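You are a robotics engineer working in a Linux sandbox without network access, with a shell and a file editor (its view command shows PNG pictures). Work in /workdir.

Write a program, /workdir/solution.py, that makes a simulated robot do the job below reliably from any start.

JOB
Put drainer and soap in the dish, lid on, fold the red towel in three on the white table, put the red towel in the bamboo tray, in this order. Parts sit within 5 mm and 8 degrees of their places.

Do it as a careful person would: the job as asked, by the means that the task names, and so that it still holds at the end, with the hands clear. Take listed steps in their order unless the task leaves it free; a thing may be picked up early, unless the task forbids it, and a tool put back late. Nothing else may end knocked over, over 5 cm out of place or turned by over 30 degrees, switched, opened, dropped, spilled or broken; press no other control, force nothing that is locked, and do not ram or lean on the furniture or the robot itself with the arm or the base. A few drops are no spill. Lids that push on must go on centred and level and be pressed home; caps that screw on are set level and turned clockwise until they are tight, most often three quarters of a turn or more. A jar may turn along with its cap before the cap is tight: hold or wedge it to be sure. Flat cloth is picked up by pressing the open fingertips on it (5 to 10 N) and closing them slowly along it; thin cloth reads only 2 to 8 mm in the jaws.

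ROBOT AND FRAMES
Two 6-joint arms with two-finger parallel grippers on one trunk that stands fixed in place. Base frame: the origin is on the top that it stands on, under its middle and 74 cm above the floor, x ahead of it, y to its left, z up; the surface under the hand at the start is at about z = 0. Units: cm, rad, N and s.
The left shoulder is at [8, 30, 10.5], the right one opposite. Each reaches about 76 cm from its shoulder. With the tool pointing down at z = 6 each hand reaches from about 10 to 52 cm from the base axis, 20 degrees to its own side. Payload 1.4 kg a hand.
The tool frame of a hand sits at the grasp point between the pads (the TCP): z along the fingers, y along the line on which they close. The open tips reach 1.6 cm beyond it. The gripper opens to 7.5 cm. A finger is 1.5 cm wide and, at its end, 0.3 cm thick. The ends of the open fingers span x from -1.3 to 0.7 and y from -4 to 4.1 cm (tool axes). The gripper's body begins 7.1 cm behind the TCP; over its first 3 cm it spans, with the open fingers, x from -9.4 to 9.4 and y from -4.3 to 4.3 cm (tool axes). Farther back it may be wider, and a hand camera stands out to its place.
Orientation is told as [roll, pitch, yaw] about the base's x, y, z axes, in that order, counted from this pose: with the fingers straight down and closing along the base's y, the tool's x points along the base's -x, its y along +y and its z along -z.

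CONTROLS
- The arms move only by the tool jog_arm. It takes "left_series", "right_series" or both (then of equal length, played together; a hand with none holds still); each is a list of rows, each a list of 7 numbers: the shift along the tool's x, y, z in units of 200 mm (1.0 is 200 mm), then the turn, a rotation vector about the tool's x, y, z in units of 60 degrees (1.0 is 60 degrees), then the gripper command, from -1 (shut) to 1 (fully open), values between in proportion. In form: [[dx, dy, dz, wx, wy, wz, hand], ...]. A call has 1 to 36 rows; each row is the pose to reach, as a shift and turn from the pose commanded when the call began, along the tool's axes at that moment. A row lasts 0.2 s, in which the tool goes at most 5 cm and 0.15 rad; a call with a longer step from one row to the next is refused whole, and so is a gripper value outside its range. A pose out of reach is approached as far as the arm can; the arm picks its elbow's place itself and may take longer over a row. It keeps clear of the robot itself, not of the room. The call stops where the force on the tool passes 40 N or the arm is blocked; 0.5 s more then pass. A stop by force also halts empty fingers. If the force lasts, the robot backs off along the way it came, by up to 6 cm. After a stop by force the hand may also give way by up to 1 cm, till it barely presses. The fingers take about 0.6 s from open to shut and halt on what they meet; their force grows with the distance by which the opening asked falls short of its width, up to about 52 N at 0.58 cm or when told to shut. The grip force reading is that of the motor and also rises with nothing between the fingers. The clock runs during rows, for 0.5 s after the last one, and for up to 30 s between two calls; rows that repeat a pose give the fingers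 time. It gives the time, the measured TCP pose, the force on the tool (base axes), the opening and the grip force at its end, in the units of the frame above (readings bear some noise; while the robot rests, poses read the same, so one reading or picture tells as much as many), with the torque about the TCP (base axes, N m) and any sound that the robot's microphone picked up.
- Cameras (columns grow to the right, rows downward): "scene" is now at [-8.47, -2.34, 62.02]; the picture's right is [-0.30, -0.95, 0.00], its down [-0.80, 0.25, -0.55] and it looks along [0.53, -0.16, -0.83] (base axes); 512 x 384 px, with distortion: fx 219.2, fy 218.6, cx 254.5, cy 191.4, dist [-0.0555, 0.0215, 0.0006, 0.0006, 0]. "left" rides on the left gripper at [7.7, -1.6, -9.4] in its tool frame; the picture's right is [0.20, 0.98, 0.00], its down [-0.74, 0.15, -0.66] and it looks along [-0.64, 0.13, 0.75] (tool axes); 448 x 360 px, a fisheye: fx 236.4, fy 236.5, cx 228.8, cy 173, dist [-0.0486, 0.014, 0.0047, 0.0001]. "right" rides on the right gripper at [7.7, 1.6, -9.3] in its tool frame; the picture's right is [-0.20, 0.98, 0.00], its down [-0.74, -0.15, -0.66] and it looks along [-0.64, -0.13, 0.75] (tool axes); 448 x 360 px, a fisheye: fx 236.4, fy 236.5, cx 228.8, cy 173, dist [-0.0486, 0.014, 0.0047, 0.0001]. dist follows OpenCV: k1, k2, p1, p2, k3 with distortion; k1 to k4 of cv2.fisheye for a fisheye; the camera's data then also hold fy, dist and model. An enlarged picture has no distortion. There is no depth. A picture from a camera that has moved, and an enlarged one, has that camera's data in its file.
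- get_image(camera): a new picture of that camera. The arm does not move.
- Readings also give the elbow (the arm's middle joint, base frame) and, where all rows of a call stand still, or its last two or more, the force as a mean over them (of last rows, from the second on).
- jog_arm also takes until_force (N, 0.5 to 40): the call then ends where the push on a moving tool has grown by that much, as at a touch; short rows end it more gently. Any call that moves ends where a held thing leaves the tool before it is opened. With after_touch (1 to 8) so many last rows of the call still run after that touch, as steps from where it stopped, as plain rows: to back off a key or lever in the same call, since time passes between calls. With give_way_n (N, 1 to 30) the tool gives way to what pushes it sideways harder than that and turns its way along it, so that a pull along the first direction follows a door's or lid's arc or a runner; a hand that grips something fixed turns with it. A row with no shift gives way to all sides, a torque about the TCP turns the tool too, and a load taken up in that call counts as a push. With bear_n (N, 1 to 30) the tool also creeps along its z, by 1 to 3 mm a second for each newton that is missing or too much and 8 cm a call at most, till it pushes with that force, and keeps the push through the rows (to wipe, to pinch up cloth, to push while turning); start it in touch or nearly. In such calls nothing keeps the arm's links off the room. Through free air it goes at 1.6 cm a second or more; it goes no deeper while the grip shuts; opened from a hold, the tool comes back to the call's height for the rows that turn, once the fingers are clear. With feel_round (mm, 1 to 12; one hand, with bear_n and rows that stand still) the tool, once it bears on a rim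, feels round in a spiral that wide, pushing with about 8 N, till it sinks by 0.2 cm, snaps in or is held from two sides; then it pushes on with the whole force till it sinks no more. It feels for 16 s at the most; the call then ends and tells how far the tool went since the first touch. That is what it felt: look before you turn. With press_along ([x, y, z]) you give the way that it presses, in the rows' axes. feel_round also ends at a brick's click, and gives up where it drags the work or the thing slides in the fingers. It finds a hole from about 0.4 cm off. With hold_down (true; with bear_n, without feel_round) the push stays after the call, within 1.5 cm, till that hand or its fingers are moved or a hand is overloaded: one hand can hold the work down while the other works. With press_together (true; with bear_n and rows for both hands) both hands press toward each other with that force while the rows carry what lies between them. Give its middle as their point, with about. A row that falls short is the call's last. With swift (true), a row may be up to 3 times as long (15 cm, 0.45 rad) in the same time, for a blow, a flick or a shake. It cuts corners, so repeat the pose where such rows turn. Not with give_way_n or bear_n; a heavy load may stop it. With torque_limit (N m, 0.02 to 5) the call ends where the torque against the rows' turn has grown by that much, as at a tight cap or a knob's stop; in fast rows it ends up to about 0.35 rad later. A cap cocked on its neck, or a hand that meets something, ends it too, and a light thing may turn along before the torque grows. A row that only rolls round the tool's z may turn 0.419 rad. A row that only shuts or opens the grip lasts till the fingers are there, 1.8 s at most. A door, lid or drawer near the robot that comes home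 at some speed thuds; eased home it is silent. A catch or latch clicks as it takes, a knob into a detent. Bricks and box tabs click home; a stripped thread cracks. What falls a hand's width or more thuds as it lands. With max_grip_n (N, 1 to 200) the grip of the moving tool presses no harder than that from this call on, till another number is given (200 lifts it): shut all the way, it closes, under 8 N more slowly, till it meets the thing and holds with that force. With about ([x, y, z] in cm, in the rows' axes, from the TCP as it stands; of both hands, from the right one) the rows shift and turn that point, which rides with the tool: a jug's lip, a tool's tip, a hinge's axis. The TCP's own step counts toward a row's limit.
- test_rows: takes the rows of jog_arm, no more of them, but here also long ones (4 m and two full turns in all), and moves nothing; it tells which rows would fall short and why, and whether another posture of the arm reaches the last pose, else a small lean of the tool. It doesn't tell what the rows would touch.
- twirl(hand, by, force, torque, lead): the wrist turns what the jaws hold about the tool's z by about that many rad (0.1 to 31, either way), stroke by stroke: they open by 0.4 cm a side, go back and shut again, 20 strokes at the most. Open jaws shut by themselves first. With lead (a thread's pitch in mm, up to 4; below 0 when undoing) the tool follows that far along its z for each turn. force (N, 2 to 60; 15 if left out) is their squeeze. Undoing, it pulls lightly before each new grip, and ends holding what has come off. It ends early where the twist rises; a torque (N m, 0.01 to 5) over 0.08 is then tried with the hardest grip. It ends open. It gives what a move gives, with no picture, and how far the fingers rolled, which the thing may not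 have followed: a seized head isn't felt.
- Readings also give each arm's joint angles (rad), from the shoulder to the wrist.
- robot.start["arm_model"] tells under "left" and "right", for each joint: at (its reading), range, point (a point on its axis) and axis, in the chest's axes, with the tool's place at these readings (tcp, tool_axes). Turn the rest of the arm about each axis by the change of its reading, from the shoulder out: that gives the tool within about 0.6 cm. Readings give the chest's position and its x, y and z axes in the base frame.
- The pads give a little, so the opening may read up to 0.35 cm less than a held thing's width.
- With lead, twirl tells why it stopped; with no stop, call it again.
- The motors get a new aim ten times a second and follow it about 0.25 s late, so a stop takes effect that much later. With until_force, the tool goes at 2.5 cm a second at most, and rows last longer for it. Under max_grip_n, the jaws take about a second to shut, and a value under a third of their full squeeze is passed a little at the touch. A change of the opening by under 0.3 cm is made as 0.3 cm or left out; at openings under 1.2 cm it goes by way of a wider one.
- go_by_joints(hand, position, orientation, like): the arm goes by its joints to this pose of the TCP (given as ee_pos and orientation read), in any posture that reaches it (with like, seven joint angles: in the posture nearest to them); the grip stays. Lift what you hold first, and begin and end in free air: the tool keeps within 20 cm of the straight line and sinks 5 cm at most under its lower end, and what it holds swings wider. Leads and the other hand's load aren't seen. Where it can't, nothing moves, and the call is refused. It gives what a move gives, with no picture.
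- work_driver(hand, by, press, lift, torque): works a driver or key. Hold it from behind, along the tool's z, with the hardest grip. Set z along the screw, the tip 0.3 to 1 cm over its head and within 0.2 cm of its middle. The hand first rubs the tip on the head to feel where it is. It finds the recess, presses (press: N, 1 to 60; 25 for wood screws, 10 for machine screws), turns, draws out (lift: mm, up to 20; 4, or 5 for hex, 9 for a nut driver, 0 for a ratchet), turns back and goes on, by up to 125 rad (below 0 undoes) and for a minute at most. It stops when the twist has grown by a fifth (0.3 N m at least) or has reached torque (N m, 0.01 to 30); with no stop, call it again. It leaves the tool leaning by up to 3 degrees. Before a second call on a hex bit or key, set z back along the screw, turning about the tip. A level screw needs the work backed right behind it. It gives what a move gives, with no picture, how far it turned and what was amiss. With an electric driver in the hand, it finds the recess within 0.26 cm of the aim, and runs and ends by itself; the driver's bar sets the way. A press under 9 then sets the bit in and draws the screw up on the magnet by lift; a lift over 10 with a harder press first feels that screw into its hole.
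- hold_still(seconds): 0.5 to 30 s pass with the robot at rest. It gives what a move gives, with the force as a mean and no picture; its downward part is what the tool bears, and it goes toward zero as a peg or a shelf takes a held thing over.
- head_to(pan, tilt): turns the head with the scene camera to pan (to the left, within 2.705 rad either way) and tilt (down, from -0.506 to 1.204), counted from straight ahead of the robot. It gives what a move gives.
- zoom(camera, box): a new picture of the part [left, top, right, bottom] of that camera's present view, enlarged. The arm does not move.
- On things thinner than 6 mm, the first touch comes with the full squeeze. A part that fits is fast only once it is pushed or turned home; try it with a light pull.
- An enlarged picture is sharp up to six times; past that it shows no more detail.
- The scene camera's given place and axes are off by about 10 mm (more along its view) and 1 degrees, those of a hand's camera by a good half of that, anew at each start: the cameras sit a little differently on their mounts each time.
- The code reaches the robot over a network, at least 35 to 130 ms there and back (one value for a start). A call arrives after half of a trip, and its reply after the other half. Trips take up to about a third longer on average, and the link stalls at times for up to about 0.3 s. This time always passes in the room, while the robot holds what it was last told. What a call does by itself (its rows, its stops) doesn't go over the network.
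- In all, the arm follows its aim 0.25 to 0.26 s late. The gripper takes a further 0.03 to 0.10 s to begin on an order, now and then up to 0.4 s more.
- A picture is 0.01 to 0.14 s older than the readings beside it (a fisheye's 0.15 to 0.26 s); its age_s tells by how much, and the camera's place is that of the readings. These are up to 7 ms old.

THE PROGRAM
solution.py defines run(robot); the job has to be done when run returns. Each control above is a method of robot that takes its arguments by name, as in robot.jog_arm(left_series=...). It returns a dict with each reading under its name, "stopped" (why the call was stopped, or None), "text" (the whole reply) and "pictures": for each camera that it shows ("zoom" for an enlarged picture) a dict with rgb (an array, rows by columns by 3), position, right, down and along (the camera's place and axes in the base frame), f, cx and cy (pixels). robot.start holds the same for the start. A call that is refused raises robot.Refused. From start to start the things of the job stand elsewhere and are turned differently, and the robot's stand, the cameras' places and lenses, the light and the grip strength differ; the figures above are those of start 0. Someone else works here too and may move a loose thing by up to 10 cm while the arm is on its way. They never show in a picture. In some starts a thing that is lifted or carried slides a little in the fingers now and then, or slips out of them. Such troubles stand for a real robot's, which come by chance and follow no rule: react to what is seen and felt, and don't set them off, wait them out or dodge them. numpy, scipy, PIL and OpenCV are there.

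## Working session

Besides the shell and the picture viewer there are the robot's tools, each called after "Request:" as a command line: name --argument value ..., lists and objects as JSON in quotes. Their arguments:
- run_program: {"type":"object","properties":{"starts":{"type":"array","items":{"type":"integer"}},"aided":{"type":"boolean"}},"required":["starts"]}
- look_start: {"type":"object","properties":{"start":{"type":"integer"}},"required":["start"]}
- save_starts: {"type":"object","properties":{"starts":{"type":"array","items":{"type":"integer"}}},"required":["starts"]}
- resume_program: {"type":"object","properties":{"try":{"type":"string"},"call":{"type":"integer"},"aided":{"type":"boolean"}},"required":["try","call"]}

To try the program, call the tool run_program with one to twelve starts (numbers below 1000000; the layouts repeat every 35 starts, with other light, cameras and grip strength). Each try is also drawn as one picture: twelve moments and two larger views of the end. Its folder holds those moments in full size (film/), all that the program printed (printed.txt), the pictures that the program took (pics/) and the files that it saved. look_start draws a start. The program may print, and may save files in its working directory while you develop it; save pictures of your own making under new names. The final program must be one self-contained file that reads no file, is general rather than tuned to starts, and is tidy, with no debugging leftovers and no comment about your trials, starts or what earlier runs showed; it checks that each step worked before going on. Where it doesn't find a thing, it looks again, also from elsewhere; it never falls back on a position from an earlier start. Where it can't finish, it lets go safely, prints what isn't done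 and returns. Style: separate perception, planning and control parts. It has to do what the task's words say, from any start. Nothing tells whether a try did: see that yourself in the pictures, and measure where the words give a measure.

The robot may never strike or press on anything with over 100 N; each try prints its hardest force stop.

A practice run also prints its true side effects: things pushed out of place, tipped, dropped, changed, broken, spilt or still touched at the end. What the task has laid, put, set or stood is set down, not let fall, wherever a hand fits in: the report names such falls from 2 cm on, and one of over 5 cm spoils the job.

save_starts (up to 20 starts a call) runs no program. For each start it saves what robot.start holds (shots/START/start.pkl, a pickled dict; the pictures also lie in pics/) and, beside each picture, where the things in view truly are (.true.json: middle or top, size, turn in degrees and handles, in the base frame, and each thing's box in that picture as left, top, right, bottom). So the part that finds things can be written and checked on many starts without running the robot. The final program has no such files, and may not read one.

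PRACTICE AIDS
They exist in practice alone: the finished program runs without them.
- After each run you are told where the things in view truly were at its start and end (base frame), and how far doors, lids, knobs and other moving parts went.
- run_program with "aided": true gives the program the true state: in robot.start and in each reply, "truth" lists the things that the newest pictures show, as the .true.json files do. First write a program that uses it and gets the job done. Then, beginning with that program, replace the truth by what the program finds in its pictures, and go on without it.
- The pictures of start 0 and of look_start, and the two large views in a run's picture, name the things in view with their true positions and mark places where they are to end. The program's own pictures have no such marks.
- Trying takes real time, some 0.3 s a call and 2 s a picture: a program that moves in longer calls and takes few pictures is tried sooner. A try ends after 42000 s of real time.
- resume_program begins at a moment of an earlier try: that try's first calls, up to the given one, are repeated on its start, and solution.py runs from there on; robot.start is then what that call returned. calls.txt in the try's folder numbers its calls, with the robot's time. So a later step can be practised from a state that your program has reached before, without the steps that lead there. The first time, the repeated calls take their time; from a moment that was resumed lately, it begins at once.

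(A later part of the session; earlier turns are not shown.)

```bash
cd /workdir && cat dev/src/54_plan_towel.py
```

```text
# ======================================================================================================================
# Planning: handling the towel
# ======================================================================================================================
# The hands work abreast along the heading of a site. A stroke is a list of legs, each played without a stop, and a leg
# is a list of marks (ahead, height) for the fingertips.

@dataclass(frozen=True)
class Nip:
    """A way of pinching an edge of the cloth, `inset` from its corner, which may stand up by as much as `rise`.

    The outer finger leans down and lands `beyond` the edge; the hand moves inward by `slide`, presses and shuts. The
    jaws then read at least `thickness`.
    """
    opening: float = 4.8
    beyond: float = 1.0
    lean: float = 0.09
    inset: float = 0.0
    rise: float = 0.0
    slide: float = 0.0
    press: float = 10.0
    thickness: float = 0.15

    @property
    def depth(self):
        return self.opening / 2 - self.beyond

    @property
    def height(self):
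        return self.opening / 2 * np.sin(self.lean)


AT_CORNER = Nip(beyond=1.1, inset=2.0, rise=4.0)
AT_EDGE = Nip(inset=1.6)
AT_STACK = Nip(opening=7.2, beyond=1.2, lean=0.25, slide=2.5, press=5.0, thickness=0.85)
SPREAD_HALF, FOLD_HALF = WIDTH / 2 - AT_CORNER.inset + 1.1, WIDTH / 2 - AT_EDGE.inset - 0.2
LIFTED, CLOTH_HOVER = 4.0, 6.5

SPREAD = [[(-6, 38)], [(3, 47.5)], [(-2, 42.5), (-13, 36.5), (-26, 23), (-23, 5)]]
TOUCH_DOWN = [[(-2, 46.5)], [(1.5, 43), (9.5, 38.5), (15, 36)]]
FIRST_LAYER = [[(15, 29.7)]]
ZIGZAG = [[(11, 28), (-3, 14.1)], [(2.4, 13.3), (6.5, 11.6), (9.7, 8.6), (11.8, 3.1)]]
LAY_IN = [[(-18, 32.5)], [(-13, 27.5), (-6, 21.5), (8, 7.5), (9.5, 4.1)]]
SPREAD_ENDS = [SPREAD[1][0], *SPREAD[2][-2:]]

TILTS = np.arange(-0.7, 0.71, 0.1)
SITES = np.array(list(itertools.product(range(10, 62, 2), range(-30, 42, 2), np.radians(range(-70, 71, 10)))))
SWINGS = np.array(list(itertools.product(np.arange(-2.04, 2.1, 0.12), np.arange(-0.9, 0.91, 0.15), np.arange(-0.8, 0.81, 0.2))))
SWUNG = turn_about(2, SWINGS[:, 2]) @ turn_about(0, SWINGS[:, 1]) @ turn_about(1, SWINGS[:, 0])
FEW_SWINGS = np.all(np.abs(wrap(SWINGS, np.array([0.36, 0.3, 0.4]))) < 0.01, 1) & (np.abs(SWINGS[:, 1:]).max(1) < 0.7)
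# The cost of swinging the tool about the held edge, about the line of travel and about the vertical.
LOOSE, HANGING, LANDING = np.array([0.01, 0.1, 0.1]), np.array([0.01, 0.6, 0.3]), np.array([3.0, 5.0, 5.0])


@dataclass
class Pinch:
    """Where a hand takes the cloth, and the tool's orientation: as it is there, and as it is to be in a site's axes."""
    corner: Corner
    spot: np.ndarray
    outward: float
    rot: np.ndarray
    grip: np.ndarray
    nip: Nip
    cost: float


@dataclass
class Hold:
    """Cloth in one hand or both: each tool's orientation in a site's axes, and half the way from hand to hand."""
    grips: dict
    half: float
    hanging: np.ndarray
    landing: np.ndarray


def rigid_things(scene, without=()):
    return Obstacles(replace(scene, cloth=np.zeros((0, 3))), without)


def pinch_costs(hand, spots, outward, nip, obstacles):
    """For places and the headings of the outer finger: the tool's possible orientations, and how awkward each is."""
    flips, tilts = np.array(list(itertools.product((-np.pi / 2, np.pi / 2), TILTS))).T
    rots = (turn_about(2, outward) @ turn_about(1, nip.lean))[..., None, :, :] @ tool_axes(flips, tilts)
    tcps = tcp_for(at_height(spots, nip.height)[..., None, :], rots)
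    gaps = obstacles.clearance(hand, (tcps, rots), nip.opening)
    allowed = gaps > 0.8
    for step in (2.5 * UP, at_height(-nip.slide * direction(outward), 0.0)[..., None, :]):
        allowed &= joint_room(inverse(hand, tcps + step, rots)) > 0.03
    cost = 0.5 * np.abs(tilts) + 2 * tilts ** 2 + 0.5 * hinge(2.5 - gaps) + 3 * hinge(0.25 - joint_room(inverse(hand, tcps, rots)))
    for farther in (1.0, 2.2):
        cost += 0.3 * (joint_room(inverse(hand, tcps + at_height(farther * direction(bearing(hand, tcps)), 2.0), rots)) < 0.02)
    return rots, np.where(allowed, cost, np.inf)


def strain(hand, sites, marks, half, grips, stiffness):
    """For each site, how far the tool has to swing from its grip to get to these marks."""
    rots = turn_about(2, sites[:, 2])[:, None] @ SWUNG[FEW_SWINGS] @ grips[..., None, :, :]
    total = 0.0
    for ahead, height in marks:
        tips = at_height(at_site(sites, ahead, SIDE[hand] * half), height)
        room = joint_room(inverse(hand, tcp_for(tips[:, None], rots), rots))
        total += (SWINGS[FEW_SWINGS] ** 2 @ stiffness + 2 * hinge(0.25 - room) + 20 * (room < 0.08)).min(1)
        total += sum(0.15 * hinge(19 - distance(tips, arm_base(either))) for either in HANDS)
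    return total


def steer(hand, start, tips, yaws, grip, stiffness, obstacles, others):
    """Poses along a path of the fingertips that keep the arm in reach and clear, and that turn smoothly; or None."""
    layers, last, total = [], inverse(hand, *start)[None], np.zeros(1)
    last_turn = Rotation.from_matrix(start[1]).as_quat()[None]
    for tip, yaw, weights, other in zip(tips, yaws, stiffness, others):
        options, cost = turn_about(2, yaw) @ SWUNG @ grip, SWINGS ** 2 @ weights
        joints = inverse(hand, tcp_for(tip, options), options)
        keep = np.flatnonzero(joint_room(joints) > 0.08)
        keep = keep[np.argsort(cost[keep])[:500]]
        centres, radii = spheres = arm_spheres(hand, joints[keep])
        gaps = [own_gap(spheres) - 1.5, sphere_gap(spheres, other) - 2.5, (centres[:, 9:-6, 2] - radii[9:-6]).min(-1),
                obstacles.gap(centres[:, 9:-6], radii[9:-6])]
        keep = keep[np.min(gaps, 0) > 1.0]
        if not len(keep):
            return None
        turn = Rotation.from_matrix(options[keep]).as_quat()
        through = total + (2 * np.arccos(np.clip(np.abs(turn @ last_turn.T), 0, 1))) ** 2
        through[np.abs(joints[keep, None] - last).max(-1) > 1.3] = np.inf
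        total, last, last_turn = through.min(1) + cost[keep], joints[keep], turn
        layers.append((options[keep], through.argmin(1)))
    pick, chosen = total.argmin(), []
    for options, came_from in reversed(layers):
        chosen.append(options[pick])
        pick = came_from[pick]
    return [(tcp_for(tip, rot), rot) for tip, rot in zip(tips, reversed(chosen))] if np.isfinite(total.min()) else None


def plan_stroke(hold, poses, yaw, site, stroke, obstacles):
    """For each leg of a stroke, the paths of the holding hands, which start at these poses and with this heading; or None."""
    tips = np.array([tip_of(poses[hand]) for hand in hold.grips])
    last = np.array([*tips.mean(0)[:2], yaw, distance(tips[0], tips[-1]) / 2, tips[:, 2].max()])
    legs = []
    for marks in stroke:
        stations = [last] + [np.array([*at_site(site, ahead, sum(across)), site[2], hold.half, height]) for ahead, height, *across in marks]
        if stations[1][4] > last[4] + 20:
            stations.insert(1, last + (stations[1] - last) * ([0.3, 0.3, 0.4, 0.4, 0.42] if hold.half else [0, 0, 0, 0, 1]))
            stations[1][:2] -= (0 if hold.half else 10) * direction(yaw)
        steps = np.linalg.norm(np.diff(stations, axis=0) * [1, 1, 14, 1, 1], axis=1)
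        legs.append(resample(stations, (steps / 4).astype(int) + 1))
        last = stations[-1]
    stations, paths = np.concatenate(legs), {}
    stiffness = [hold.hanging] * (len(stations) - 1) + [hold.landing]
    for hand, grip in hold.grips.items():
        other = other_hand(hand)
        others = [arm_spheres(other, inverse(other, *pose)) for pose in paths.get(other, [poses[other]] * len(stations))]
        if other in hold.grips and other not in paths:
            others = [arm_spheres(other, PARKED * [1, 1, 0, 0, 1, 1])] * len(stations)
        tips = at_height(at_site(stations, 0, SIDE[hand] * stations[:, 3]), stations[:, 4])
        paths[hand] = steer(hand, poses[hand], tips, stations[:, 2], grip, stiffness, obstacles, others)
        if paths[hand] is None:
            return None
    ends = np.cumsum([0] + [len(leg) for leg in legs])
    return [{hand: path[first:last] for hand, path in paths.items()} for first, last in zip(ends, ends[1:])]


def floor_room(scene, sites, near, far, only=None):
    """For each site, how much free table there is round a towel that lies from `near` to `far`, or only round one thing."""
    ahead, across = np.array(list(itertools.product(np.linspace(near, far, 4), np.linspace(-WIDTH / 2, WIDTH / 2, 6)))).T
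    points = at_site(sites[:, None], ahead, across)
    obstacles = rigid_things(scene, [shape for shape in scene.poses if only and shape is not only])
    room = obstacles.gap(at_height(points, -20.0), np.zeros(len(ahead)))
    return room if only else np.minimum(room, np.minimum(body_gap(points), table_margin(scene.table, points)).min(-1))


def reach_guess(sites, marks):
    """A quick measure of how far sites are out of both arms' easy reach."""
    reaches = np.array([distance(at_site(sites, ahead, SIDE[hand] * FOLD_HALF), arm_base(hand)) for hand in HANDS for ahead in marks])
    return 0.1 * hinge(reaches - 48).max(0) + hinge(reaches - 60).max(0) + 0.3 * hinge(19 - reaches).max(0)


def spread_sites(scene):
    """Sites for spreading the towel with its far edge there, the best first."""
    cost = reach_guess(SITES, (0, -24)) + 0.3 * SITES[:, 2] ** 2 + (distance(SITES, (48, 0)) / 30) ** 2
    sites, cost = SITES[cost < 4], cost[cost < 4]
    room = floor_room(scene, sites, -12, 3)
    cost += 0.2 * hinge(3 - room) + 0.6 * hinge(1 - room) + 0.1 * hinge(-floor_room(scene, sites, -30, -12))
    cost += 0.3 * hinge(1.5 - floor_room(scene, sites, -32, -12, DISH)) + 0.15 * hinge(1 - floor_room(scene, sites, 3, 8, DISH))
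    sites, cost = sites[np.argsort(cost)[:250]], np.sort(cost)[:250]
    for hand in HANDS:
        for ahead in (-3, 0, 3):
            spots = at_site(sites, ahead - AT_EDGE.depth, SIDE[hand] * FOLD_HALF)
            cost += np.minimum(pinch_costs(hand, spots, sites[:, 2], AT_EDGE, rigid_things(scene))[1].min(-1), 5) / 3
        cost += strain(hand, sites, SPREAD_ENDS, SPREAD_HALF, tool_axes(0.0), LOOSE)
    note('spread site', sites[cost.argmin()], cost.min())
    return sites[np.argsort(cost)]


def fold_sites(scene, grips, near):
    """Sites for folding the towel with its lowest edge there, the best first."""
    cost = reach_guess(SITES, (13, -3)) + 0.3 * SITES[:, 2] ** 2 + (distance(SITES, near) / 30) ** 2
    cost += 5 * hinge(np.abs(wrap(SITES[:, 2] - heading(SITES[:, :2] + (8, 0)))) - 1.0)
    sites, cost = SITES[cost < 4], cost[cost < 4]
    room = floor_room(scene, sites, -2, 18)
    cost += 0.25 * hinge(3 - room) + hinge(1 - room) + 0.2 * hinge(-floor_room(scene, sites, -6, -2))
    sites, cost = sites[np.argsort(cost)[:250]], np.sort(cost)[:250]
    for hand, grip in grips.items():
        cost += strain(hand, sites, [TOUCH_DOWN[0][0], (17, 35), (-5, 13)], FOLD_HALF, grip, HANGING)
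        cost += strain(hand, sites, [(10, 2.6), (14, 2.6)], FOLD_HALF, grip, LANDING) / 2
    carrier = min(HANDS, key=lambda hand: distance(arm_base(hand), scene.poses[TRAY][0]))
    ends = [pinch_costs(carrier, at_site(sites, 8, side * (WIDTH / 2 - AT_STACK.depth + 0.7)), sites[:, 2] + side * np.pi / 2,
                        AT_STACK, rigid_things(scene))[1].min(-1) for side in (-1, 1)]
    cost += np.minimum(np.min(ends, 0), 6)
    note('fold site', sites[cost.argmin()], cost.min())
    return sites[np.argsort(cost)]


def hover_pose(hand, pinch, height):
    joints = reaching(hand, (tcp_for(at_height(pinch.spot, height), pinch.rot), pinch.rot), 0.5)
    if joints is None:
        raise Failed(f"the {hand} hand cannot reach the towel")
    return forward(hand, joints)


def ranked_pinches(hand, corner, side, nip, obstacles, askew=np.zeros(1), later=lambda grips: 0.0):
    """Ways to take an edge at its left (side 1) or right (-1) end, as seen from within, or in its middle (0); the best first.

    The fingers may be turned toward the corner by the angles `askew`; `later` tells the cost of going on with a grip.
    """
    outward = corner.inward + np.pi - side * np.pi / 4
    spot = at_site(np.append(corner.tip, outward), -nip.depth, -side * nip.inset)
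    rots, costs = pinch_costs(hand, spot, outward + side * askew, nip, obstacles)
    grips = turn_about(2, np.pi * (side == -SIDE[hand])) @ turn_about(1, -nip.lean) @ turn_about(2, -outward) @ rots
    rots, grips, costs = rots.reshape(-1, 3, 3), grips.reshape(-1, 3, 3), (costs + 1.5 * askew[:, None] ** 2).ravel()
    costs += later(grips)
    return [Pinch(corner, spot, outward, rots[k], grips[k], nip, costs[k]) for k in np.argsort(costs)[:12] if np.isfinite(costs[k])]


def best_pair(lefts, rights):
    """The best pinches of both hands with which the arms keep clear of each other, or None."""
    for pair in sorted(itertools.product(lefts, rights), key=lambda pair: pair[0].cost + pair[1].cost):
        spheres = [arm_spheres(hand, inverse(hand, *hover_pose(hand, pinch, 2.0)), OPEN) for hand, pinch in zip(HANDS, pair)]
        if sphere_gap(*spheres) > 4.0:
            return dict(zip(HANDS, pair))
    return None


@dataclass
class Move:
    """The towel is taken by these pinches, with the hands abreast of heading `yaw`, and laid down at a site."""
    pinches: dict
    yaw: float
    hold: Hold
    site: np.ndarray


def first_workable(scene, pinches, yaw, hold, sites, stroke):
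    poses = {hand: hover_pose(hand, pinches[hand], LIFTED) if hand in pinches else forward(hand, PARKED) for hand in HANDS}
    return next((Move(pinches, yaw, hold, site) for site in sites
                 if plan_stroke(hold, poses, yaw, site, stroke, rigid_things(scene))), None)


def grips_of(pinches):
    return {hand: pinch.grip for hand, pinch in pinches.items()}


def corner_pinches(hand, corner, side, site, obstacles):
    """Ways to take a corner from which the hand can go on to spread the towel at this site."""
    def later(grips):
        return strain(hand, site[None], SPREAD_ENDS, SPREAD_HALF, grips, LOOSE)

    return ranked_pinches(hand, corner, side, AT_CORNER, obstacles, np.radians([-15, 0, 15, 30, 45]), later)


def abreast(pinches):
    return site_between(*(pinches[hand].spot for hand in HANDS))[2]


def plan_spread(towel, scene):
    """Lifts the towel by the likeliest two corners and lays it down with its other end flat; or None."""
    sites, obstacles = spread_sites(scene)[[0, 3, 10, 30, 60]], rigid_things(scene)
    for first, second in towel.likely_edges()[:3]:
        pairs = [best_pair(*(corner_pinches(hand, *end, sites[0], obstacles) for hand, end in zip(HANDS, ends)))
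                 for ends in itertools.permutations([(first, -1), (second, 1)])]
        for pinches in sorted(filter(None, pairs), key=lambda pair: sum(pinch.cost for pinch in pair.values()) + 2 * abs(abreast(pair) - sites[0, 2] - 0.2)):
            move = first_workable(scene, pinches, abreast(pinches), Hold(grips_of(pinches), SPREAD_HALF, LOOSE, LOOSE), sites, SPREAD)
            if move:
                return move
    return None


def plan_fold(towel, scene):
    """Lifts the towel by a short edge that lies open and lays it down in three layers; or None."""
    for right, left in towel.open_edges():
        edge = site_between(left.tip, right.tip)
        corners = {hand: replace(corner, inward=edge[2] - SIDE[hand] * 0.75 * np.pi) for hand, corner in zip(HANDS, (left, right))}
        pinches = abs(edge[2]) < 1.5 and best_pair(*(ranked_pinches(hand, corners[hand], SIDE[hand], AT_EDGE, rigid_things(scene)) for hand in HANDS))
        if pinches:
            hold = Hold(grips_of(pinches), FOLD_HALF, HANGING, LANDING)
            sites = fold_sites(scene, hold.grips, at_site(edge, -22, 0))[[0, 3, 10, 30, 60]]
            return first_workable(scene, pinches, edge[2], hold, sites, TOUCH_DOWN + FIRST_LAYER + ZIGZAG)
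    return None


def plan_stow(stack, scene):
    """Lifts the folded towel, which lies at this site, by one end and lays it along the tray; or None."""
    tray, options = scene.poses[TRAY], []
    for hand, yaw in itertools.product(HANDS, stack[2] + np.array([0, np.pi])):
        end = Corner(stack[:2] + stack[3] / 2 * direction(yaw), yaw + np.pi)
        sites = np.array([[*tray[0][:2], yaw + wrap(yaw_of(tray) - yaw, np.pi) + turn] for turn in (-np.pi, 0, np.pi)])
        for pinch in ranked_pinches(hand, end, 0, AT_STACK, rigid_things(scene)):
            grips = {hand: pinch.grip}
            costs = pinch.cost + strain(hand, sites, [LAY_IN[0][0], LAY_IN[1][1]], 0.0, grips[hand], 3 * HANGING)
            costs += strain(hand, sites, LAY_IN[1][-1:], 0.0, grips[hand], LANDING * [0.2, 1, 1]) + 0.05 * (sites[:, 2] - yaw) ** 2
            options += [(cost, {hand: pinch}, yaw, grips, site) for cost, site in zip(costs, sites) if cost < 4]
    for cost, pinches, yaw, grips, site in sorted(options, key=lambda option: option[0])[:8]:
        move = first_workable(scene, pinches, yaw, Hold(grips, 0.0, HANGING, LANDING * [0.2, 1, 1]), [site], LAY_IN)
        if move:
            note('stow', cost, yaw, site, [np.arcsin(grip[1, 2]) for grip in grips.values()])
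            return move
    return None
```

```bash
cd /workdir && cat dev/src/60_job.py dev/src/62_job_towel.py
```

```text
# ======================================================================================================================
# The job: getting about and looking round
# ======================================================================================================================

class Workplace:
    """The robot at its table: moves the hands through free air and keeps the scene up to date."""

    HEAD_TILT = 1.0

    def __init__(self, robot):
        self.arms = Arms(robot)
        self.eyes = Eyes(self.arms)
        self.scene = None
        self.pan = None

    def begin(self):
        """Draws both arms back, sets the scene camera right and finds the table."""
        self.play({hand: np.linspace(self.arms.joints(hand), PARKED, 30) for hand in HANDS}, OPEN)
        self.turn_head(0.0)
        if not self.eyes.calibrate_scene():
            self.eyes.calibrate_scene()
        self.scene = Scene(find_table(self.eyes.look("scene")))
        note('table', self.scene.table[0], np.degrees(yaw_of(self.scene.table)), self.eyes.correction['scene'])

    def turn_head(self, pan):
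        if pan != self.pan:
            self.arms.call("head_to", pan=pan, tilt=self.HEAD_TILT)
            self.pan = pan

    def play(self, paths, opening):
        """Moves the arms together along paths of joint angles."""
        count = int(max(rows_needed(hand, path)[-1] for hand, path in paths.items())) + 1
        poses = {hand: [(*forward(hand, joints), opening) for joints in spread_over(hand, path, count)]
                 for hand, path in paths.items()}
        if not self.arms.follow(poses):
            raise Failed("an arm was stopped on its way")

    def travel(self, hand, joints, opening, scene=None):
        """Takes an empty hand to these joint angles, round all that is known to be in the way."""
        if joints is None or joint_room(joints) < 0:
            raise Failed(f"the {hand} hand cannot reach its aim")
        start, other = inverse(hand, *self.arms.aim[hand]), other_hand(hand)
        start = self.arms.joints(hand) if joint_room(start) < -0.05 else start
        if np.abs(joints - start).max() > 0.03:
            path = joint_path(hand, start, joints, opening, Obstacles(scene or self.scene),
                              arm_spheres(other, self.arms.joints(other), OPEN))
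            if path is None:
                raise Failed(f"the {hand} arm finds no free way")
            self.play({hand: path}, opening)

    def park(self, swing=0.0):
        """Draws the arms back, swung outward by this angle, the one that is farther from there first."""
        goal = PARKED - [swing, 0, 0, 0, 0, 0]
        for hand in sorted(HANDS, key=lambda hand: -np.abs(self.arms.joints(hand) - goal).sum()):
            self.travel(hand, goal, OPEN)

    def viewpoints(self):
        """Brings one camera after another into place: the head's past the arms, then those of the hands."""
        for swing, pan in ((0.0, 0.0), (0.9, 0.0), (-0.5, 0.0), (0.9, -0.6), (0.9, 0.6)):
            self.park(swing)
            self.turn_head(pan)
            yield "scene"
        for hand, swing in itertools.product(HANDS[::-1], (0.8, 0.0, -0.8)):
            self.park()
            self.travel(hand, LOOKOUT - [swing, 0, 0, 0, 0, 0], OPEN)
            yield hand

    def survey(self, shapes, needed=True):
        """Finds the towel and these things; if they are needed, from as many viewpoints as it takes."""
        missing = list(shapes)
        for count, camera in enumerate(self.viewpoints()):
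            whole = self.eyes.look(camera)
            for shape in list(missing):
                pose = find_thing(self.eyes, camera, whole, shape, self.scene)
                if pose is not None:
                    self.scene.poses[shape] = pose
                    missing.remove(shape)
            if count == 0:
                self.scene.cloth = cloth_points(whole, self.scene.table)
                self.scene.clutter = find_clutter(whole, self.scene)
            if not missing or not needed:
                return
        raise Failed(f"the {missing[0].name} is nowhere to be seen")


# ======================================================================================================================
# The job: the soap dish
# ======================================================================================================================

class Assembly:
    """Puts the drainer, the soap and the lid in their places."""

    ORDER = (DRAINER, SOAP, LID)
    GRIP_FORCE = 25

    def __init__(self, workplace):
        self.place, self.arms, self.eyes = workplace, workplace.arms, workplace.eyes
        self.held = None

    def run(self):
        """Moves one part after another until both a hand's camera and the head's show them all in their places."""
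        scene, seated = self.place.scene, 0
        for _ in range(14):
            shape = next((later for later in self.ORDER[:seated:-1] if scene.over_dish(later)), self.ORDER[seated])
            try:
                error = self.move(shape, shape is self.ORDER[seated] and not scene.over_dish(LID))
            except Failed as reason:
                note('failed', reason)
                error = self.let_go(shape)
            self.place.survey((DISH, LID))
            if not scene.over_dish(LID):
                self.place.survey((SOAP, DRAINER))
            note('seat error', shape.name, scene.seat_error(shape), error, truth_error(shape))
            if error is not None and self.close_enough((error + scene.seat_error(shape)) / 2, 0.42):
                seated += 1
            while not all(self.close_enough(scene.seat_error(part), 0.9) for part in self.ORDER[:seated]) and not scene.over_dish(LID):
                seated -= 1
            if seated == len(self.ORDER):
                return
        raise Failed(f"the {self.ORDER[seated].name} is not in its place")

    @staticmethod
    def close_enough(error, limit):
        return np.linalg.norm(error[:2]) < limit and abs(error[2]) < limit / 4

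    def move(self, shape, into_dish):
        """Takes a part to the dish or to a spare place. If it now sits in the dish, tells how far off it is."""
        transfer = plan_transfer(shape, self.place.scene, into_dish)
        note('plan', shape.name, transfer.hand, np.arccos(-transfer.grip[1][2, 2]), transfer.width, transfer.into_dish)
        dish = self.preview(transfer) if shape is LID and transfer.into_dish else None
        self.take(shape, transfer)
        return self.seat(shape, dish) if transfer.into_dish else self.set_aside(shape, transfer.goal)

    def preview(self, transfer):
        """The dish as the hand sees it from where it will hold the lid, which then hides most of it."""
        hand, scene = transfer.hand, transfer.scene
        over = compose((at_height(transfer.goal[0], HANDLING[LID].over_dish), transfer.goal[1]), transfer.grip)
        self.place.travel(hand, inverse(hand, *over), OPEN, scene)
        return fit_by_hand(self.eyes.look(hand), DISH, scene.poses, 2.0)

    def take(self, shape, transfer):
        """Grips the part where the hand's camera shows it, and lifts it."""
        hand, poses, start = transfer.hand, dict(transfer.scene.poses), transfer.scene.poses[shape]
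        if transfer.scene.over_dish(shape):
            transfer.grip = raised(transfer.grip, max(ABOVE_RIM - lowest_tip(compose(start, transfer.grip)), 0))
        self.place.travel(hand, reaching(hand, raised(compose(start, transfer.grip), HOVER), 0.3), OPEN, transfer.scene)
        for reach, height in ((2.0, 1.3), (0.0, 0.0)):
            poses[shape] = fit_by_hand(self.eyes.look(hand), shape, poses, reach)
            self.arms.settle({hand: (*raised(compose(poses[shape], transfer.grip), height), transfer.opening)})
        if np.linalg.norm(self.arms.pose(hand)[0] - compose(poses[shape], transfer.grip)[0]) > 0.45:
            self.arms.settle({hand: compose(poses[shape], transfer.grip)})
        note('at grip', self.arms.pose(hand)[0] - compose(poses[shape], transfer.grip)[0])
        self.arms.set_jaws([hand], 0.0, max_grip_n=self.GRIP_FORCE)
        self.held = transfer
        if not self.holding():
            self.release()
            raise Failed(f"the fingers did not close on the {shape.name}")
        near_dish = distance(start[0], poses[DISH][0]) < 12
        height = HANDLING[shape].over_dish if near_dish else HANDLING[shape].carry_height
        self.arms.settle({hand: raised(self.arms.pose(hand), height - start[0][2])})
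        transfer.grip = compose(inverted(self.in_hand(shape, self.eyes.look(hand), poses[DISH])), self.arms.pose(hand))

    def holding(self):
        note('width', self.arms.width(self.held.hand), self.arms.reading[self.held.hand + '_gripper_force'])
        return abs(self.arms.width(self.held.hand) - self.held.width) < 0.7

    def held_pose(self):
        return compose(self.arms.pose(self.held.hand), inverted(self.held.grip))

    def in_hand(self, shape, view, dish):
        """Where the picture shows the part that is in the fingers."""
        if not self.holding():
            raise Failed(f"the {shape.name} has slipped")
        return fit_by_hand(view, shape, {**self.held.scene.poses, shape: self.held_pose(), DISH: dish}, 0.0, IN_HAND)

    def carry(self, shape, goal):
        held = self.held
        path = carry_path(shape, held.hand, held.grip, self.held_pose(), goal, held.scene, most_lean=0.12)
        if path is None:
            raise Failed(f"there is no way to carry the {shape.name}")
        if not self.arms.follow({held.hand: path}, shift=3.0):
            raise Failed(f"carrying the {shape.name} was cut short")

    def seat(self, shape, previewed):
        """Carries the part over the dish, lines it up by the hand's camera, sets it down and looks how it sits."""
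        transfer, handling = self.held, HANDLING[shape]
        hand, dish = transfer.hand, previewed or transfer.scene.poses[DISH]
        self.carry(shape, (at_height(transfer.goal[0], handling.over_dish), transfer.goal[1]))
        height = handling.over_dish
        for count in range(8):
            view = self.eyes.look(hand)
            part = self.in_hand(shape, view, dish)
            dish = fit_by_hand(view, DISH, {DISH: previewed or dish, shape: part}, 0.0 if count or previewed else 1.6,
                               REVISITED if previewed else NEXT_SIGHT if count else FIRST_SIGHT)
            tool, off = self.arms.pose(hand), distance(compose(inverted(dish), part)[0], (0, 0))
            note('relative', compose(inverted(dish), part)[0], np.degrees(wrap(yaw_of(part) - yaw_of(dish), np.pi)), 'true', truth_error(shape))
            if height == handling.last_check and off < 0.12 + 0.025 * count:
                break
            if off < 0.3 + 0.1 * count:
                height = handling.last_check
            self.arms.settle({hand: lined_up(tool, part, dish, height)}, shift=1.0)
        else:
            raise Failed(f"the {shape.name} cannot be lined up")
        tips = lowest_tip(compose(inverted(part), tool))
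        down = lined_up(tool, part, dish, max(SEAT[shape] - 0.05, ABOVE_RIM - tips))
        self.arms.settle({hand: down}, shift=0.7)
        if shape is LID:
            self.rock(hand, down)
        self.release()
        self.place.scene.poses[shape] = transfer.goal
        return seating_error(self.eyes.look(hand), shape, dish)

    def rock(self, hand, pose):
        """Presses lightly and goes round in a small circle, so that the lid finds its way over the rim."""
        middle, rot = pressing(hand, forward(hand, reaching(hand, pose, 0.16)), 2.5)
        ring = 0.5 * at_height(direction(np.arange(0, 7.1, 0.785)), 0)
        self.arms.follow({hand: [(middle + step, rot) for step in (0, *ring, 0)]})

    def set_aside(self, shape, goal):
        self.carry(shape, (at_height(goal[0], HANDLING[shape].carry_height), goal[1]))
        self.arms.settle({self.held.hand: compose(raised(goal, -0.3), self.held.grip)}, shift=1.0)
        self.release()
        self.place.scene.poses[shape] = goal

    def release(self):
        """Opens the fingers and lifts them; where something keeps them from opening, tries again a little higher."""
        hand, self.held = self.held.hand, None
        opening = min(self.arms.width(hand) + 1.9, OPEN)
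        for _ in range(4):
            self.arms.set_jaws([hand], opening)
            if self.arms.width(hand) > opening - 0.7:
                break
            note('blocked', self.arms.width(hand))
            self.arms.set_jaws([hand], 0.0)
            self.arms.settle({hand: raised(self.arms.pose(hand), 0.35)})
        self.arms.settle({hand: raised(self.arms.pose(hand), HOVER)}, shift=1.5, max_grip_n=200)

    def let_go(self, shape):
        """After a mishap: sets down what is still in the fingers, on a free place nearby."""
        if self.held and self.arms.width(self.held.hand) > 1.0:
            now = self.held_pose()
            scene = replace(self.held.scene, poses={**self.held.scene.poses, shape: now})
            for xy in spare_places(shape, scene, now[0])[:20]:
                try:
                    return self.set_aside(shape, standing(xy, yaw_of(now)))
                except Failed:
                    continue
        if self.held:
            self.release()


# ======================================================================================================================
# The job: the towel
# ======================================================================================================================

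class Folding:
    """Spreads the towel, folds it in three and lays it in the tray."""

    def __init__(self, workplace):
        self.place, self.arms, self.eyes, self.scene = workplace, workplace.arms, workplace.eyes, workplace.scene
        self.hold, self.yaw, self.head = None, 0.0, None

    def run(self):
        """Looks at the towel and does whatever it needs next, until it lies folded in the tray."""
        folded = False
        for _ in range(6):
            towel = self.look()
            if towel.outside(self.scene.poses[TRAY]) < 0.3:
                return
            try:
                if folded and towel.is_stack():
                    self.stow(towel)
                    continue
                move, folded = plan_fold(towel, self.scene), False
                if move:
                    self.fold(move)
                    folded = True
                else:
                    self.spread(towel)
            except Failed as reason:
                note('failed', reason)
                self.let_go()
        raise Failed("the towel does not lie folded in the tray")

    def look(self):
        self.place.survey((TRAY, LID), needed=False)
        self.scene.poses[DISH] = standing(self.scene.poses[LID][0], yaw_of(self.scene.poses[LID]))
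        if len(self.scene.cloth) < 10:
            raise Failed("the towel is nowhere to be seen")
        middle = (self.scene.cloth.min(0) + self.scene.cloth.max(0)) / 2
        view = self.eyes.enlarge("scene", self.eyes.look("scene"), middle + (self.scene.cloth - middle) * 1.35)
        towel, self.head = Towel(view, middle), view.position
        keep_towel(view, towel)
        return towel

    def spread(self, towel):
        move = plan_spread(towel, self.scene)
        if move is None:
            raise Failed("the towel's corners are out of reach")
        self.take(move)
        self.stroke(move.site, SPREAD)
        self.release(0.0)

    def lower_edge(self, site, reach):
        marks = at_height(at_site(site, *(np.array([[-1, -1, 1, 1], [-1, 1, -1, 1]]) * [[reach + 5], [reach + 14]])), 0.0)
        return lower_edge(self.eyes.enlarge("scene", self.eyes.look("scene"), marks), site, reach)

    def fold(self, move):
        """Lets the hanging towel's lower edge settle on the table, then lays the rest to and fro over it."""
        self.take(move)
        for _ in range(3):
            self.stroke(move.site, TOUCH_DOWN, FIRST_LAYER + ZIGZAG)
            edge = self.lower_edge(move.site, 7.0)
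            if edge is not None:
                self.stroke(edge, FIRST_LAYER, ZIGZAG)
                settled = self.lower_edge(edge, 3.0)
                self.stroke(edge if settled is None else settled, ZIGZAG)
                return self.release(0.5)
        raise Failed("the towel's lower edge does not lie straight")

    def stow(self, towel):
        middle, yaw, length, _ = towel.box()
        move = plan_stow(np.array([*middle, yaw, length]), self.scene)
        if move is None:
            raise Failed("the tray is out of reach")
        self.take(move)
        self.stroke(move.site, LAY_IN)
        self.release(0.5, 6.0)

    def take(self, move):
        """Pinches the cloth up with each hand; a hand that comes up empty tries again."""
        pinches = dict(move.pinches)
        for hand, pinch in pinches.items():
            note('pinch', hand, pinch.spot, np.arccos(-pinch.rot[2, 2]), pinch.cost)
            self.place.travel(hand, inverse(hand, *hover_pose(hand, pinch, CLOTH_HOVER)), OPEN)
        self.hold, self.yaw = move.hold, move.yaw
        for tries_left in (2, 1, 0):
            self.arms.settle({hand: (*hover_pose(hand, pinch, 3.0 + pinch.nip.rise / 2), pinch.nip.opening) for hand, pinch in pinches.items()})
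            pinches = {hand: self.aimed(hand, pinch) for hand, pinch in pinches.items()}
            self.press(pinches)
            note('pressed', {hand: (tip_of(self.arms.pose(hand)) - at_height(pinch.spot, 0), self.arms.reading[hand + '_wrist_force']) for hand, pinch in pinches.items()})
            keep_hands(self.eyes, pinches, 'pressed')
            self.arms.set_jaws(pinches, 0.0)
            self.arms.follow({hand: [hover_pose(hand, pinch, height) for height in (1.0, LIFTED)] for hand, pinch in pinches.items()}, shift=2.5)
            note('lifted', {hand: self.arms.width(hand) for hand in pinches})
            keep_hands(self.eyes, pinches, 'lifted')
            pinches = {hand: pinch for hand, pinch in pinches.items() if self.arms.width(hand) < (pinch.nip if tries_left else AT_EDGE).thickness}
            if not pinches:
                return
        raise Failed("the fingers get no hold of the towel")

    def aimed(self, hand, pinch):
        """The pinch, moved to where the hand's own camera shows its place on the cloth."""
        view = self.eyes.look(hand)
        if pinch.nip is AT_STACK:
            tip, score = find_end(view, pinch.corner)
        else:
            tip, _, score = find_corner(view, pinch.corner.tip, pinch.corner.inward, reach=3.0 + pinch.nip.rise / 3)
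            note('flat', hand, tip - pinch.corner.tip)
            tip = seen_twice(tip, view.position, pinch.corner.tip, self.head, pinch.nip.rise)
        note('aimed', hand, tip - pinch.corner.tip, score)
        if score < 0.45:
            raise Failed("the towel is not where it was seen")
        if score < 0.75:
            return pinch
        return replace(pinch, corner=replace(pinch.corner, tip=tip), spot=pinch.spot + tip - pinch.corner.tip)

    def press(self, pinches):
        """Sets the open fingers on the cloth; at a stack, the outer one slides under its end before they press."""
        paths = {}
        for hand, pinch in pinches.items():
            above = self.arms.overshoot(hand, hover_pose(hand, pinch, pinch.nip.height + 1.2))
            touching = within_reach(hand, raised(above, -1.2))
            paths[hand] = [above, above, touching, pressing(hand, touching, 4.0 if pinch.nip.slide else pinch.nip.press)]
        self.arms.follow(paths, shift=1.1, max_grip_n=200)
        for hand, pinch in pinches.items():
            if pinch.nip.slide:
                goal = hover_pose(hand, replace(pinch, spot=pinch.spot - pinch.nip.slide * direction(pinch.outward)), 0.0)
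                now, then = (fingertips(pose, pinch.nip.opening)[:, 2].min() for pose in (self.arms.pose(hand), goal))
                self.arms.settle({hand: raised(goal, now - then)}, shift=0.8)
                self.arms.go({hand: pressing(hand, self.arms.aim[hand], pinch.nip.press)})

    def stroke(self, site, legs, later=()):
        """Plays the legs of a stroke at a site, in postures from which the later ones can follow."""
        paths = plan_stroke(self.hold, self.arms.aim, self.yaw, site, [*legs, *later], rigid_things(self.scene))
        if paths is None:
            raise Failed("the arms cannot lay the towel there")
        self.yaw = site[2]
        for leg in paths[:len(legs)]:
            played = self.arms.follow({hand: self.arms.leading(hand, path) for hand, path in leg.items()}, shift=4.0, ease=True)
            keep_scene(self.eyes, site, 'leg')
            if not played or min(map(self.arms.width, leg)) < AT_EDGE.thickness:
                raise Failed("the towel has slipped or caught")

    def release(self, ahead, opening=5.0):
        """Opens the fingers while moving on by this share of the opening, so that none drags the cloth back, and lifts them."""
        hands, self.hold = list(self.hold.grips), None
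        step = at_height(ahead * opening * direction(self.yaw), 0.0)
        poses = {hand: [(self.arms.aim[hand][0] + step * share + height * UP, self.arms.aim[hand][1])
                        for share, height in ((0.1, 0), (0.45, 0), (0.8, 0), (1, 0), (1, 0), (1, 0), (1, 2.4), (1, 4.8), (1, 7))] for hand in hands}
        self.arms.follow({hand: [(*within_reach(hand, pose), opening) for pose in path] for hand, path in poses.items()})
        keep_hands(self.eyes, hands, 'released')

    def let_go(self):
        """After a mishap: lays down whatever the fingers still hold, as flat as it will go."""
        if self.hold is None:
            return
        if max(tip_of(self.arms.pose(hand))[2] for hand in self.hold.grips) > 8:
            self.hold = replace(self.hold, hanging=LOOSE, landing=LOOSE)
            for site in spread_sites(self.scene)[::25]:
                paths = plan_stroke(self.hold, self.arms.aim, self.yaw, site, SPREAD, rigid_things(self.scene))
                if paths and all(self.arms.follow(leg, shift=4.0, ease=True) for leg in paths):
                    break
        self.release(0.0)
```

```bash
cd /workdir && cat dev/spy.py dev/exp/c4.py dev/exp/c5.py dev/exp/e15.py dev/exp/p2.py; cat dev/lib.py dev/maps.py dev/t33.py
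```

```text
import os, pickle, time
class Spy:
    """dev only: logs every call."""
    def __init__(s, robot):
        s._r = robot; s.start = robot.start; s.Refused = robot.Refused; s.log = []; s.last = robot.start; s.t0 = time.time(); s.t = robot.start['time']
        s.out = open('out.txt', 'w'); s.truths = {t['name']: t for t in robot.start.get('truth', [])}
        global SPY; SPY = s
    def __getattr__(s, name):
        f = getattr(s._r, name)
        def g(**kw):
            r = f(**kw); s.last = r; s.t = r.get('time', s.t)
            for t in r.get('truth', []): s.truths[t['name']] = t
            s.log.append((len(s.log) + 1, name, kw, {**r, 'pictures': {c: {**p, 'rgb': cv2.imencode('.jpg', p['rgb'], [cv2.IMWRITE_JPEG_QUALITY, 93, cv2.IMWRITE_JPEG_SAMPLING_FACTOR, cv2.IMWRITE_JPEG_SAMPLING_FACTOR_444])[1]} for c, p in r.get('pictures', {}).items()}}))
            odd = [l for l in r['text'].split('\n') if 'out of reach' in l]
            if r.get('stopped') or odd: note('!', name, (r.get('stopped') or '')[:110], odd or '')
            return r
        return g
    def save(s): pickle.dump((s.start, s.log), open('log.pkl', 'wb'))
    def truth(s, key): return next((t for n, t in s.truths.items() if key in n), None)
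SPY = None
def _fmt(a):
    if isinstance(a, np.ndarray): return str(np.round(a, 2).tolist()).replace(' ', '')
    if isinstance(a, (float, np.floating)): return '%.2f' % a
    if isinstance(a, dict): return '{' + ','.join(f'{k}:{_fmt(v)}' for k, v in a.items()) + '}'
    if isinstance(a, (list, tuple)): return '[' + ','.join(_fmt(v) for v in a) + ']'
    return str(a)
def note(*a):
    if SPY is None: print(*map(_fmt, a)); return
    print(len(SPY.log), '%.0fs/%.0f' % (SPY.t, time.time() - SPY.t0), *map(_fmt, a), file=SPY.out, flush=True)
def start_number(): return int(os.getcwd().split('start')[-1].split('_')[0])
def guarded(f):
    def run(robot):
        import traceback
        robot = Spy(robot)
        try: f(robot)
        except Exception as e: note('CRASH' if not isinstance(e, Failed) else 'FAILED', traceback.format_exc()[-700:])
        finally: robot.save()
    return run
def keep_fit(view, shape, pose, hidden):
    im = np.ascontiguousarray((np.clip(view.rgb, 0, 1) * 255).astype(np.uint8)[..., ::-1]); hid = view.hidden | hidden
    im[hid] = im[hid] * 0.7 + np.array([60, 0, 0]); im = cv2.resize(im, None, fx=1.5, fy=1.5, interpolation=cv2.INTER_CUBIC)
    for p in view.project(placed(outline(view, shape, pose), pose)) * 1.5 + 0.25:
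        if np.all(np.abs(p) < 3000): cv2.circle(im, tuple((p * 16).astype(int).tolist()), 16, (0, 0, 255), -1, cv2.LINE_AA, 4)
    cv2.imwrite(f'{len(SPY.log):03d}_{shape.name}.jpg', im, [cv2.IMWRITE_JPEG_QUALITY, 80])
def true_thing(shape):
    key = {'soap': 'soap bar'}.get(shape.name, shape.name)
    return next((t for n, t in SPY.truths.items() if key in n and 'inside' not in n and 'goal' not in n), None)
def truth_error(shape):
    t, d = true_thing(shape), true_thing(DISH)
    if t is None or d is None: return None
    e = (np.array(t['centre']) - d['centre']) @ turn_about(2, np.radians(d['yaw']))
    return [*e[:2], t['centre'][2] - shape.height / 2, wrap(t['yaw'] - d['yaw'], 180), t['tilt']]
def _u8(view): return np.ascontiguousarray((np.clip(view.rgb, 0, 1) * 255).astype(np.uint8)[..., ::-1])
def _save(tag, im): cv2.imwrite(f'{len(SPY.log):03d}_{tag}.jpg', im, [cv2.IMWRITE_JPEG_QUALITY, 85])
def towel_truth(tag):
    t = SPY.truth('towel')
    if t: note('T', tag, np.round(t['own_corners'], 1), t['lies_open'], t['top_z'])
def keep_towel(view, towel):
    im = _u8(view)
    for c in towel.corners:
        p = view.project(at_height(c.tip - 1.5 * direction(c.inward), 0.3)).astype(int); cv2.putText(im, '%d' % (c.quality * 100), (int(p[0]) - 8, int(p[1]) + 4), 0, 0.5, (255, 0, 0), 1)
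    for e in towel.likely_edges()[:1]: cv2.polylines(im, [view.project(at_height([c.tip for c in e], 0.3)).astype(np.int32)], False, (0, 255, 255), 1, cv2.LINE_AA)
    _save('towel', im); note('towel', towel.box(), towel.area, len(towel.open_edges()), towel.is_stack()); towel_truth('look')
def keep_hands(eyes, hands, tag):
    for h in hands: _save(f'{tag}_{h}', _u8(eyes.look(h)))
def keep_scene(eyes, site, tag):
    if not hasattr(keep_scene, 'whole'): keep_scene.whole = eyes.look('scene')
    P = [at_height(at_site(site, a, b), 0) for a in (-15, 15) for b in (-18, 18)] + [eyes.arms.pose(h)[0] for h in HANDS if eyes.arms.opening[h] < 1]
    _save(tag, _u8(eyes.enlarge('scene', keep_scene.whole, np.array(P)))); towel_truth(tag)
def to_stack(robot, parts=True):
    place = Workplace(robot); place.begin(); place.survey((TRAY, DISH, LID, SOAP, DRAINER))
    if parts:
        Assembly(place).run(); note('PARTS', [truth_error(s) for s in Assembly.ORDER])
    F = Folding(place); folded = False
    for _ in range(6):
        towel = F.look()
        if folded and towel.is_stack(): return F, towel
        try:
            move, folded = plan_fold(towel, F.scene), False
            if move: F.fold(move); folded = True
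            else: F.spread(towel)
        except Failed as reason:
            note('failed', reason); F.let_go()
    raise Failed('no stack')
def close_up(F, point, tag, size=7):
    if not hasattr(keep_scene, 'whole'): keep_scene.whole = F.eyes.look('scene')
    _save(tag, _u8(F.eyes.enlarge('scene', keep_scene.whole, point + at_height(square_grid((0, 0), size, size), 0))))
def true_corners(F):
    F.eyes.look('scene'); return np.array(SPY.truth('towel')['own_corners'])
def plan_carry(stack, goal, scene, sides, variant):
    offset, roll, skew = variant; options = []
    for hand, side in itertools.product(HANDS, sides):
        outward = stack[2] + side * np.pi / 2
        end, yaw = Corner(at_site(stack, -offset, side * stack[3] / 2), outward + np.pi), outward + side * skew
        sites = np.array([[*goal[:2], outward + wrap(goal[2] - outward, np.pi) + turn] for turn in (-np.pi, 0, np.pi)])
        sites[:, :2] = at_site(sites, 9.5, side * offset); sites[:, 2] += side * skew; sites[:, :2] = at_site(sites, -9.5, 0)
        for pinch in ranked_pinches(hand, end, 0, AT_STACK, rigid_things(scene)):
            grips = {hand: turn_about(2, -side * skew) @ turn_about(0, side * roll) @ pinch.grip}
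            costs = pinch.cost + strain(hand, sites, [LAY_IN[0][0], LAY_IN[1][1]], 0.0, grips[hand], 3 * HANGING)
            costs += strain(hand, sites, LAY_IN[1][-1:], 0.0, grips[hand], LANDING * [0.2, 1, 1]) + 0.05 * (sites[:, 2] - yaw) ** 2
            options += [(cost, {hand: pinch}, yaw, grips, site, side) for cost, site in zip(costs, sites) if cost < 4]
    for cost, pinches, yaw, grips, site, side in sorted(options, key=lambda option: option[0])[:8]:
        move = first_workable(scene, pinches, yaw, Hold(grips, 0.0, HANGING, LANDING * [0.2, 1, 1]), [site], LAY_IN)
        if move:
            note('stow', cost, yaw, site, side, [np.arcsin(p.grip[1, 2]) for p in pinches.values()])
            return move, side
    return None, 0
def measure(F, tag, goal):
    C = true_corners(F); L = (C[:, :2] - goal[:2]) @ turn_about(2, goal[2])[:2, :2]
    a, b = sorted([L[:2], L[2:]], key=lambda e: e[:, 0].mean()); a, b = (e[np.argsort(e[:, 1])] for e in (a, b))
    note('M', tag, 'bottom', a, 'top', b, 'len', distance(*a), distance(*b), SPY.truth('towel')['lies_open'], SPY.truth('towel')['top_z'])

def resumed(robot):
    place = Workplace(robot); place.begin(); place.survey((TRAY, LID))
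    F = Folding(place); towel = F.look(); middle, along, length, _ = towel.box()
    return F, np.array([*middle, wrap(along + np.pi / 2, np.pi), length])
def watch(F, eye, target):
    along = unit(np.array(target, float) - eye); cam = unit([-0.64, -0.13, 0.75])
    rot = tool_axes(heading(along) , 0.65)
    F.place.play({'right': np.linspace(F.arms.joints('right'), inverse('right', np.array(eye, float) - rot @ [7.7, 1.6, -9.3], rot), 30)}, OPEN)
def peek(F, target, tag, size=20):
    whole = getattr(F, 'whole', None) or F.eyes.look('right'); F.whole = whole
    _save(tag, _u8(F.eyes.enlarge('right', whole, np.array(target) + size * np.array([whole.axes[:, 0], -whole.axes[:, 0]])))[::-1, ::-1])
AT_STACK = Nip(opening=7.0, beyond=1.0, lean=0.13, press=8.0, thickness=0.7)
LAY_IN = [[(-9, 17)], [(-7, 13), (-2, 8.5), (3, 5), (4.5, 3.4)]]
HALF = 11.5
def plan_two(stack, goal, scene):
    ends = {hand: Corner(at_site(stack, stack[3] / 2, SIDE[hand] * HALF), stack[2] + np.pi) for hand in HANDS}
    pinches = best_pair(*(ranked_pinches(hand, ends[hand], 0, AT_STACK, rigid_things(scene)) for hand in HANDS))
    return first_workable(scene, pinches, stack[2], Hold(grips_of(pinches), HALF, HANGING, LANDING), [goal], LAY_IN)
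@guarded
def run(robot):
    F, stack = resumed(robot); towel = F.look()
    for goal in np.array([(34, 2, -0.5), (36, 3, 0.3), (38, 3, 0.0)]):
        middle, along, length, width = towel.box(); stack = np.array([*middle, wrap(along + np.pi / 2, np.pi), width - 1])
        move = plan_two(stack, goal, F.scene); F.take(move); F.stroke(move.site, LAY_IN); F.release(0.5, 6.0)
        towel = F.look(); measure(F, 'two', goal)
@guarded
def run(robot):
    place=Workplace(robot); place.begin(); place.survey((TRAY, DISH, LID, SOAP, DRAINER)); Assembly(place).run()
    note('PARTS', [truth_error(s) for s in Assembly.ORDER])
    Folding(place).run()
    note('DONE')
import glob,pickle,json,sys,os
sys.path.insert(0,'/workdir/dev')
for _f in sorted(glob.glob('/workdir/dev/'+os.environ.get('SRC','src')+'/*.py')): exec(compile(open(_f).read(),_f,'exec'))
from tile import tile
np.set_printoptions(precision=2,suppress=True,linewidth=170)
def note(*a): pass
def shot(n):
    s=pickle.load(open(f'/workdir/shots/{n}/start.pkl','rb')); s['truth']=json.load(open(f'/workdir/shots/{n}/pics/000_scene.true.json'))['things']; return s
def rpose(r,h): return np.array(r[h+'_ee_pos']),Rotation.from_euler('xyz',r[h+'_orientation']).as_matrix()@DOWN
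def bgr(v): return np.ascontiguousarray(v.rgb[...,::-1])
def dots(im,P,c=(0,255,255),r=1):
    for p in np.reshape(P,(-1,2)):
        if np.all(np.abs(p)<5000): cv2.circle(im,tuple((p*16).astype(int).tolist()),int(r*16),c,-1,cv2.LINE_AA,4)
def poly(im,P,c=(0,255,255),closed=True): cv2.polylines(im,[(np.clip(P,-3000,3000)*16).astype(np.int32)],closed,c,1,cv2.LINE_AA,4)
def label(im,t): cv2.putText(im,str(t),(3,14),0,0.5,(0,0,0),3); cv2.putText(im,str(t),(3,14),0,0.5,(0,255,255),1); return im
def show(ims,cols,w=None): cv2.imwrite('/workdir/dev/t.png',tile(ims,cols,w))
def runlog(d):
    st,log=pickle.load(open(f'/workdir/runs/{d}/log.pkl','rb'))
    for e in log:
        for p in e[-1].get('pictures',{}).values():
            if p['rgb'].ndim<3: p['rgb']=cv2.imdecode(p['rgb'],1)
    return st,log
def u8(v): return np.ascontiguousarray((np.clip(v.rgb,0,1)*255).astype(np.uint8)[...,::-1])
def find(T,key): return next((t for t in T if key in t['name'] and 'inside' not in t['name']),None)
def keep_fit(*a): pass
def truth_error(s): return None
from t13 import *
S=2.4
def px(P): P=np.asarray(P,float); return np.stack([(75-P[...,1])*S,(100-P[...,0])*S],-1)
def draw_map(sc,n):
    im=np.full((int(112*S),int(135*S),3),40,np.uint8)
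    cv2.fillPoly(im,[px(placed(at_height(TABLE_HALF*[[1,1],[1,-1],[-1,-1],[-1,1]],0),sc.table)).astype(np.int32)],(190,190,190))
    for sh,c in ((TRAY,(40,130,180)),(DISH,(130,130,30))): cv2.fillPoly(im,[cv2.convexHull(px(placed(sh.points,sc.poses[sh])).astype(np.int32))],c)
    dots(im,px(sc.cloth),(60,60,200),2)
    for h in HANDS:
        poly(im,px(arm_base(h)[:2]+51*direction(np.arange(0,6.3,0.1))),(0,120,0)); cv2.fillPoly(im,[px(arm_base(h)[:2]+np.array([4.5,10.5])*[[1,1],[1,-1],[-1,-1],[-1,1]]).astype(np.int32)],(0,0,0))
    dots(im,px([0,0]),(0,0,0),12)
    for c in sc.clutter: dots(im,px(c),(0,200,0),10)
    return label(im,n)
if __name__=='__main__':
    show([draw_map(true_scene(n),n) for n in (1,2,6,13,14,15,18,26,28,31,3,5,7,11,24,33)],4)
from maps import *
for n in range(35):
    sc=true_scene(n); t=sc.poses[TRAY]; ax=t[1][:2,0]; b=arm_base('right')[:2]
    ax=ax*np.sign(ax@(t[0][:2]-b)); P=t[0][:2]-14*ax; Q=t[0][:2]+10*ax
    print(n,'tray',t[0][:2].round(),'axis',round(np.degrees(heading(ax))),'right r',round(distance(P,b)),'off-tangent',round(90-abs(np.degrees(wrap(heading(ax)-heading(P-b))))),'left r',round(distance(Q,arm_base('left'))),'dish',sc.poses[DISH][0][:2].round(),'table yaw',round(np.degrees(yaw_of(sc.table))))
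show([draw_map(true_scene(n),n) for n in range(35)],7,230)
```

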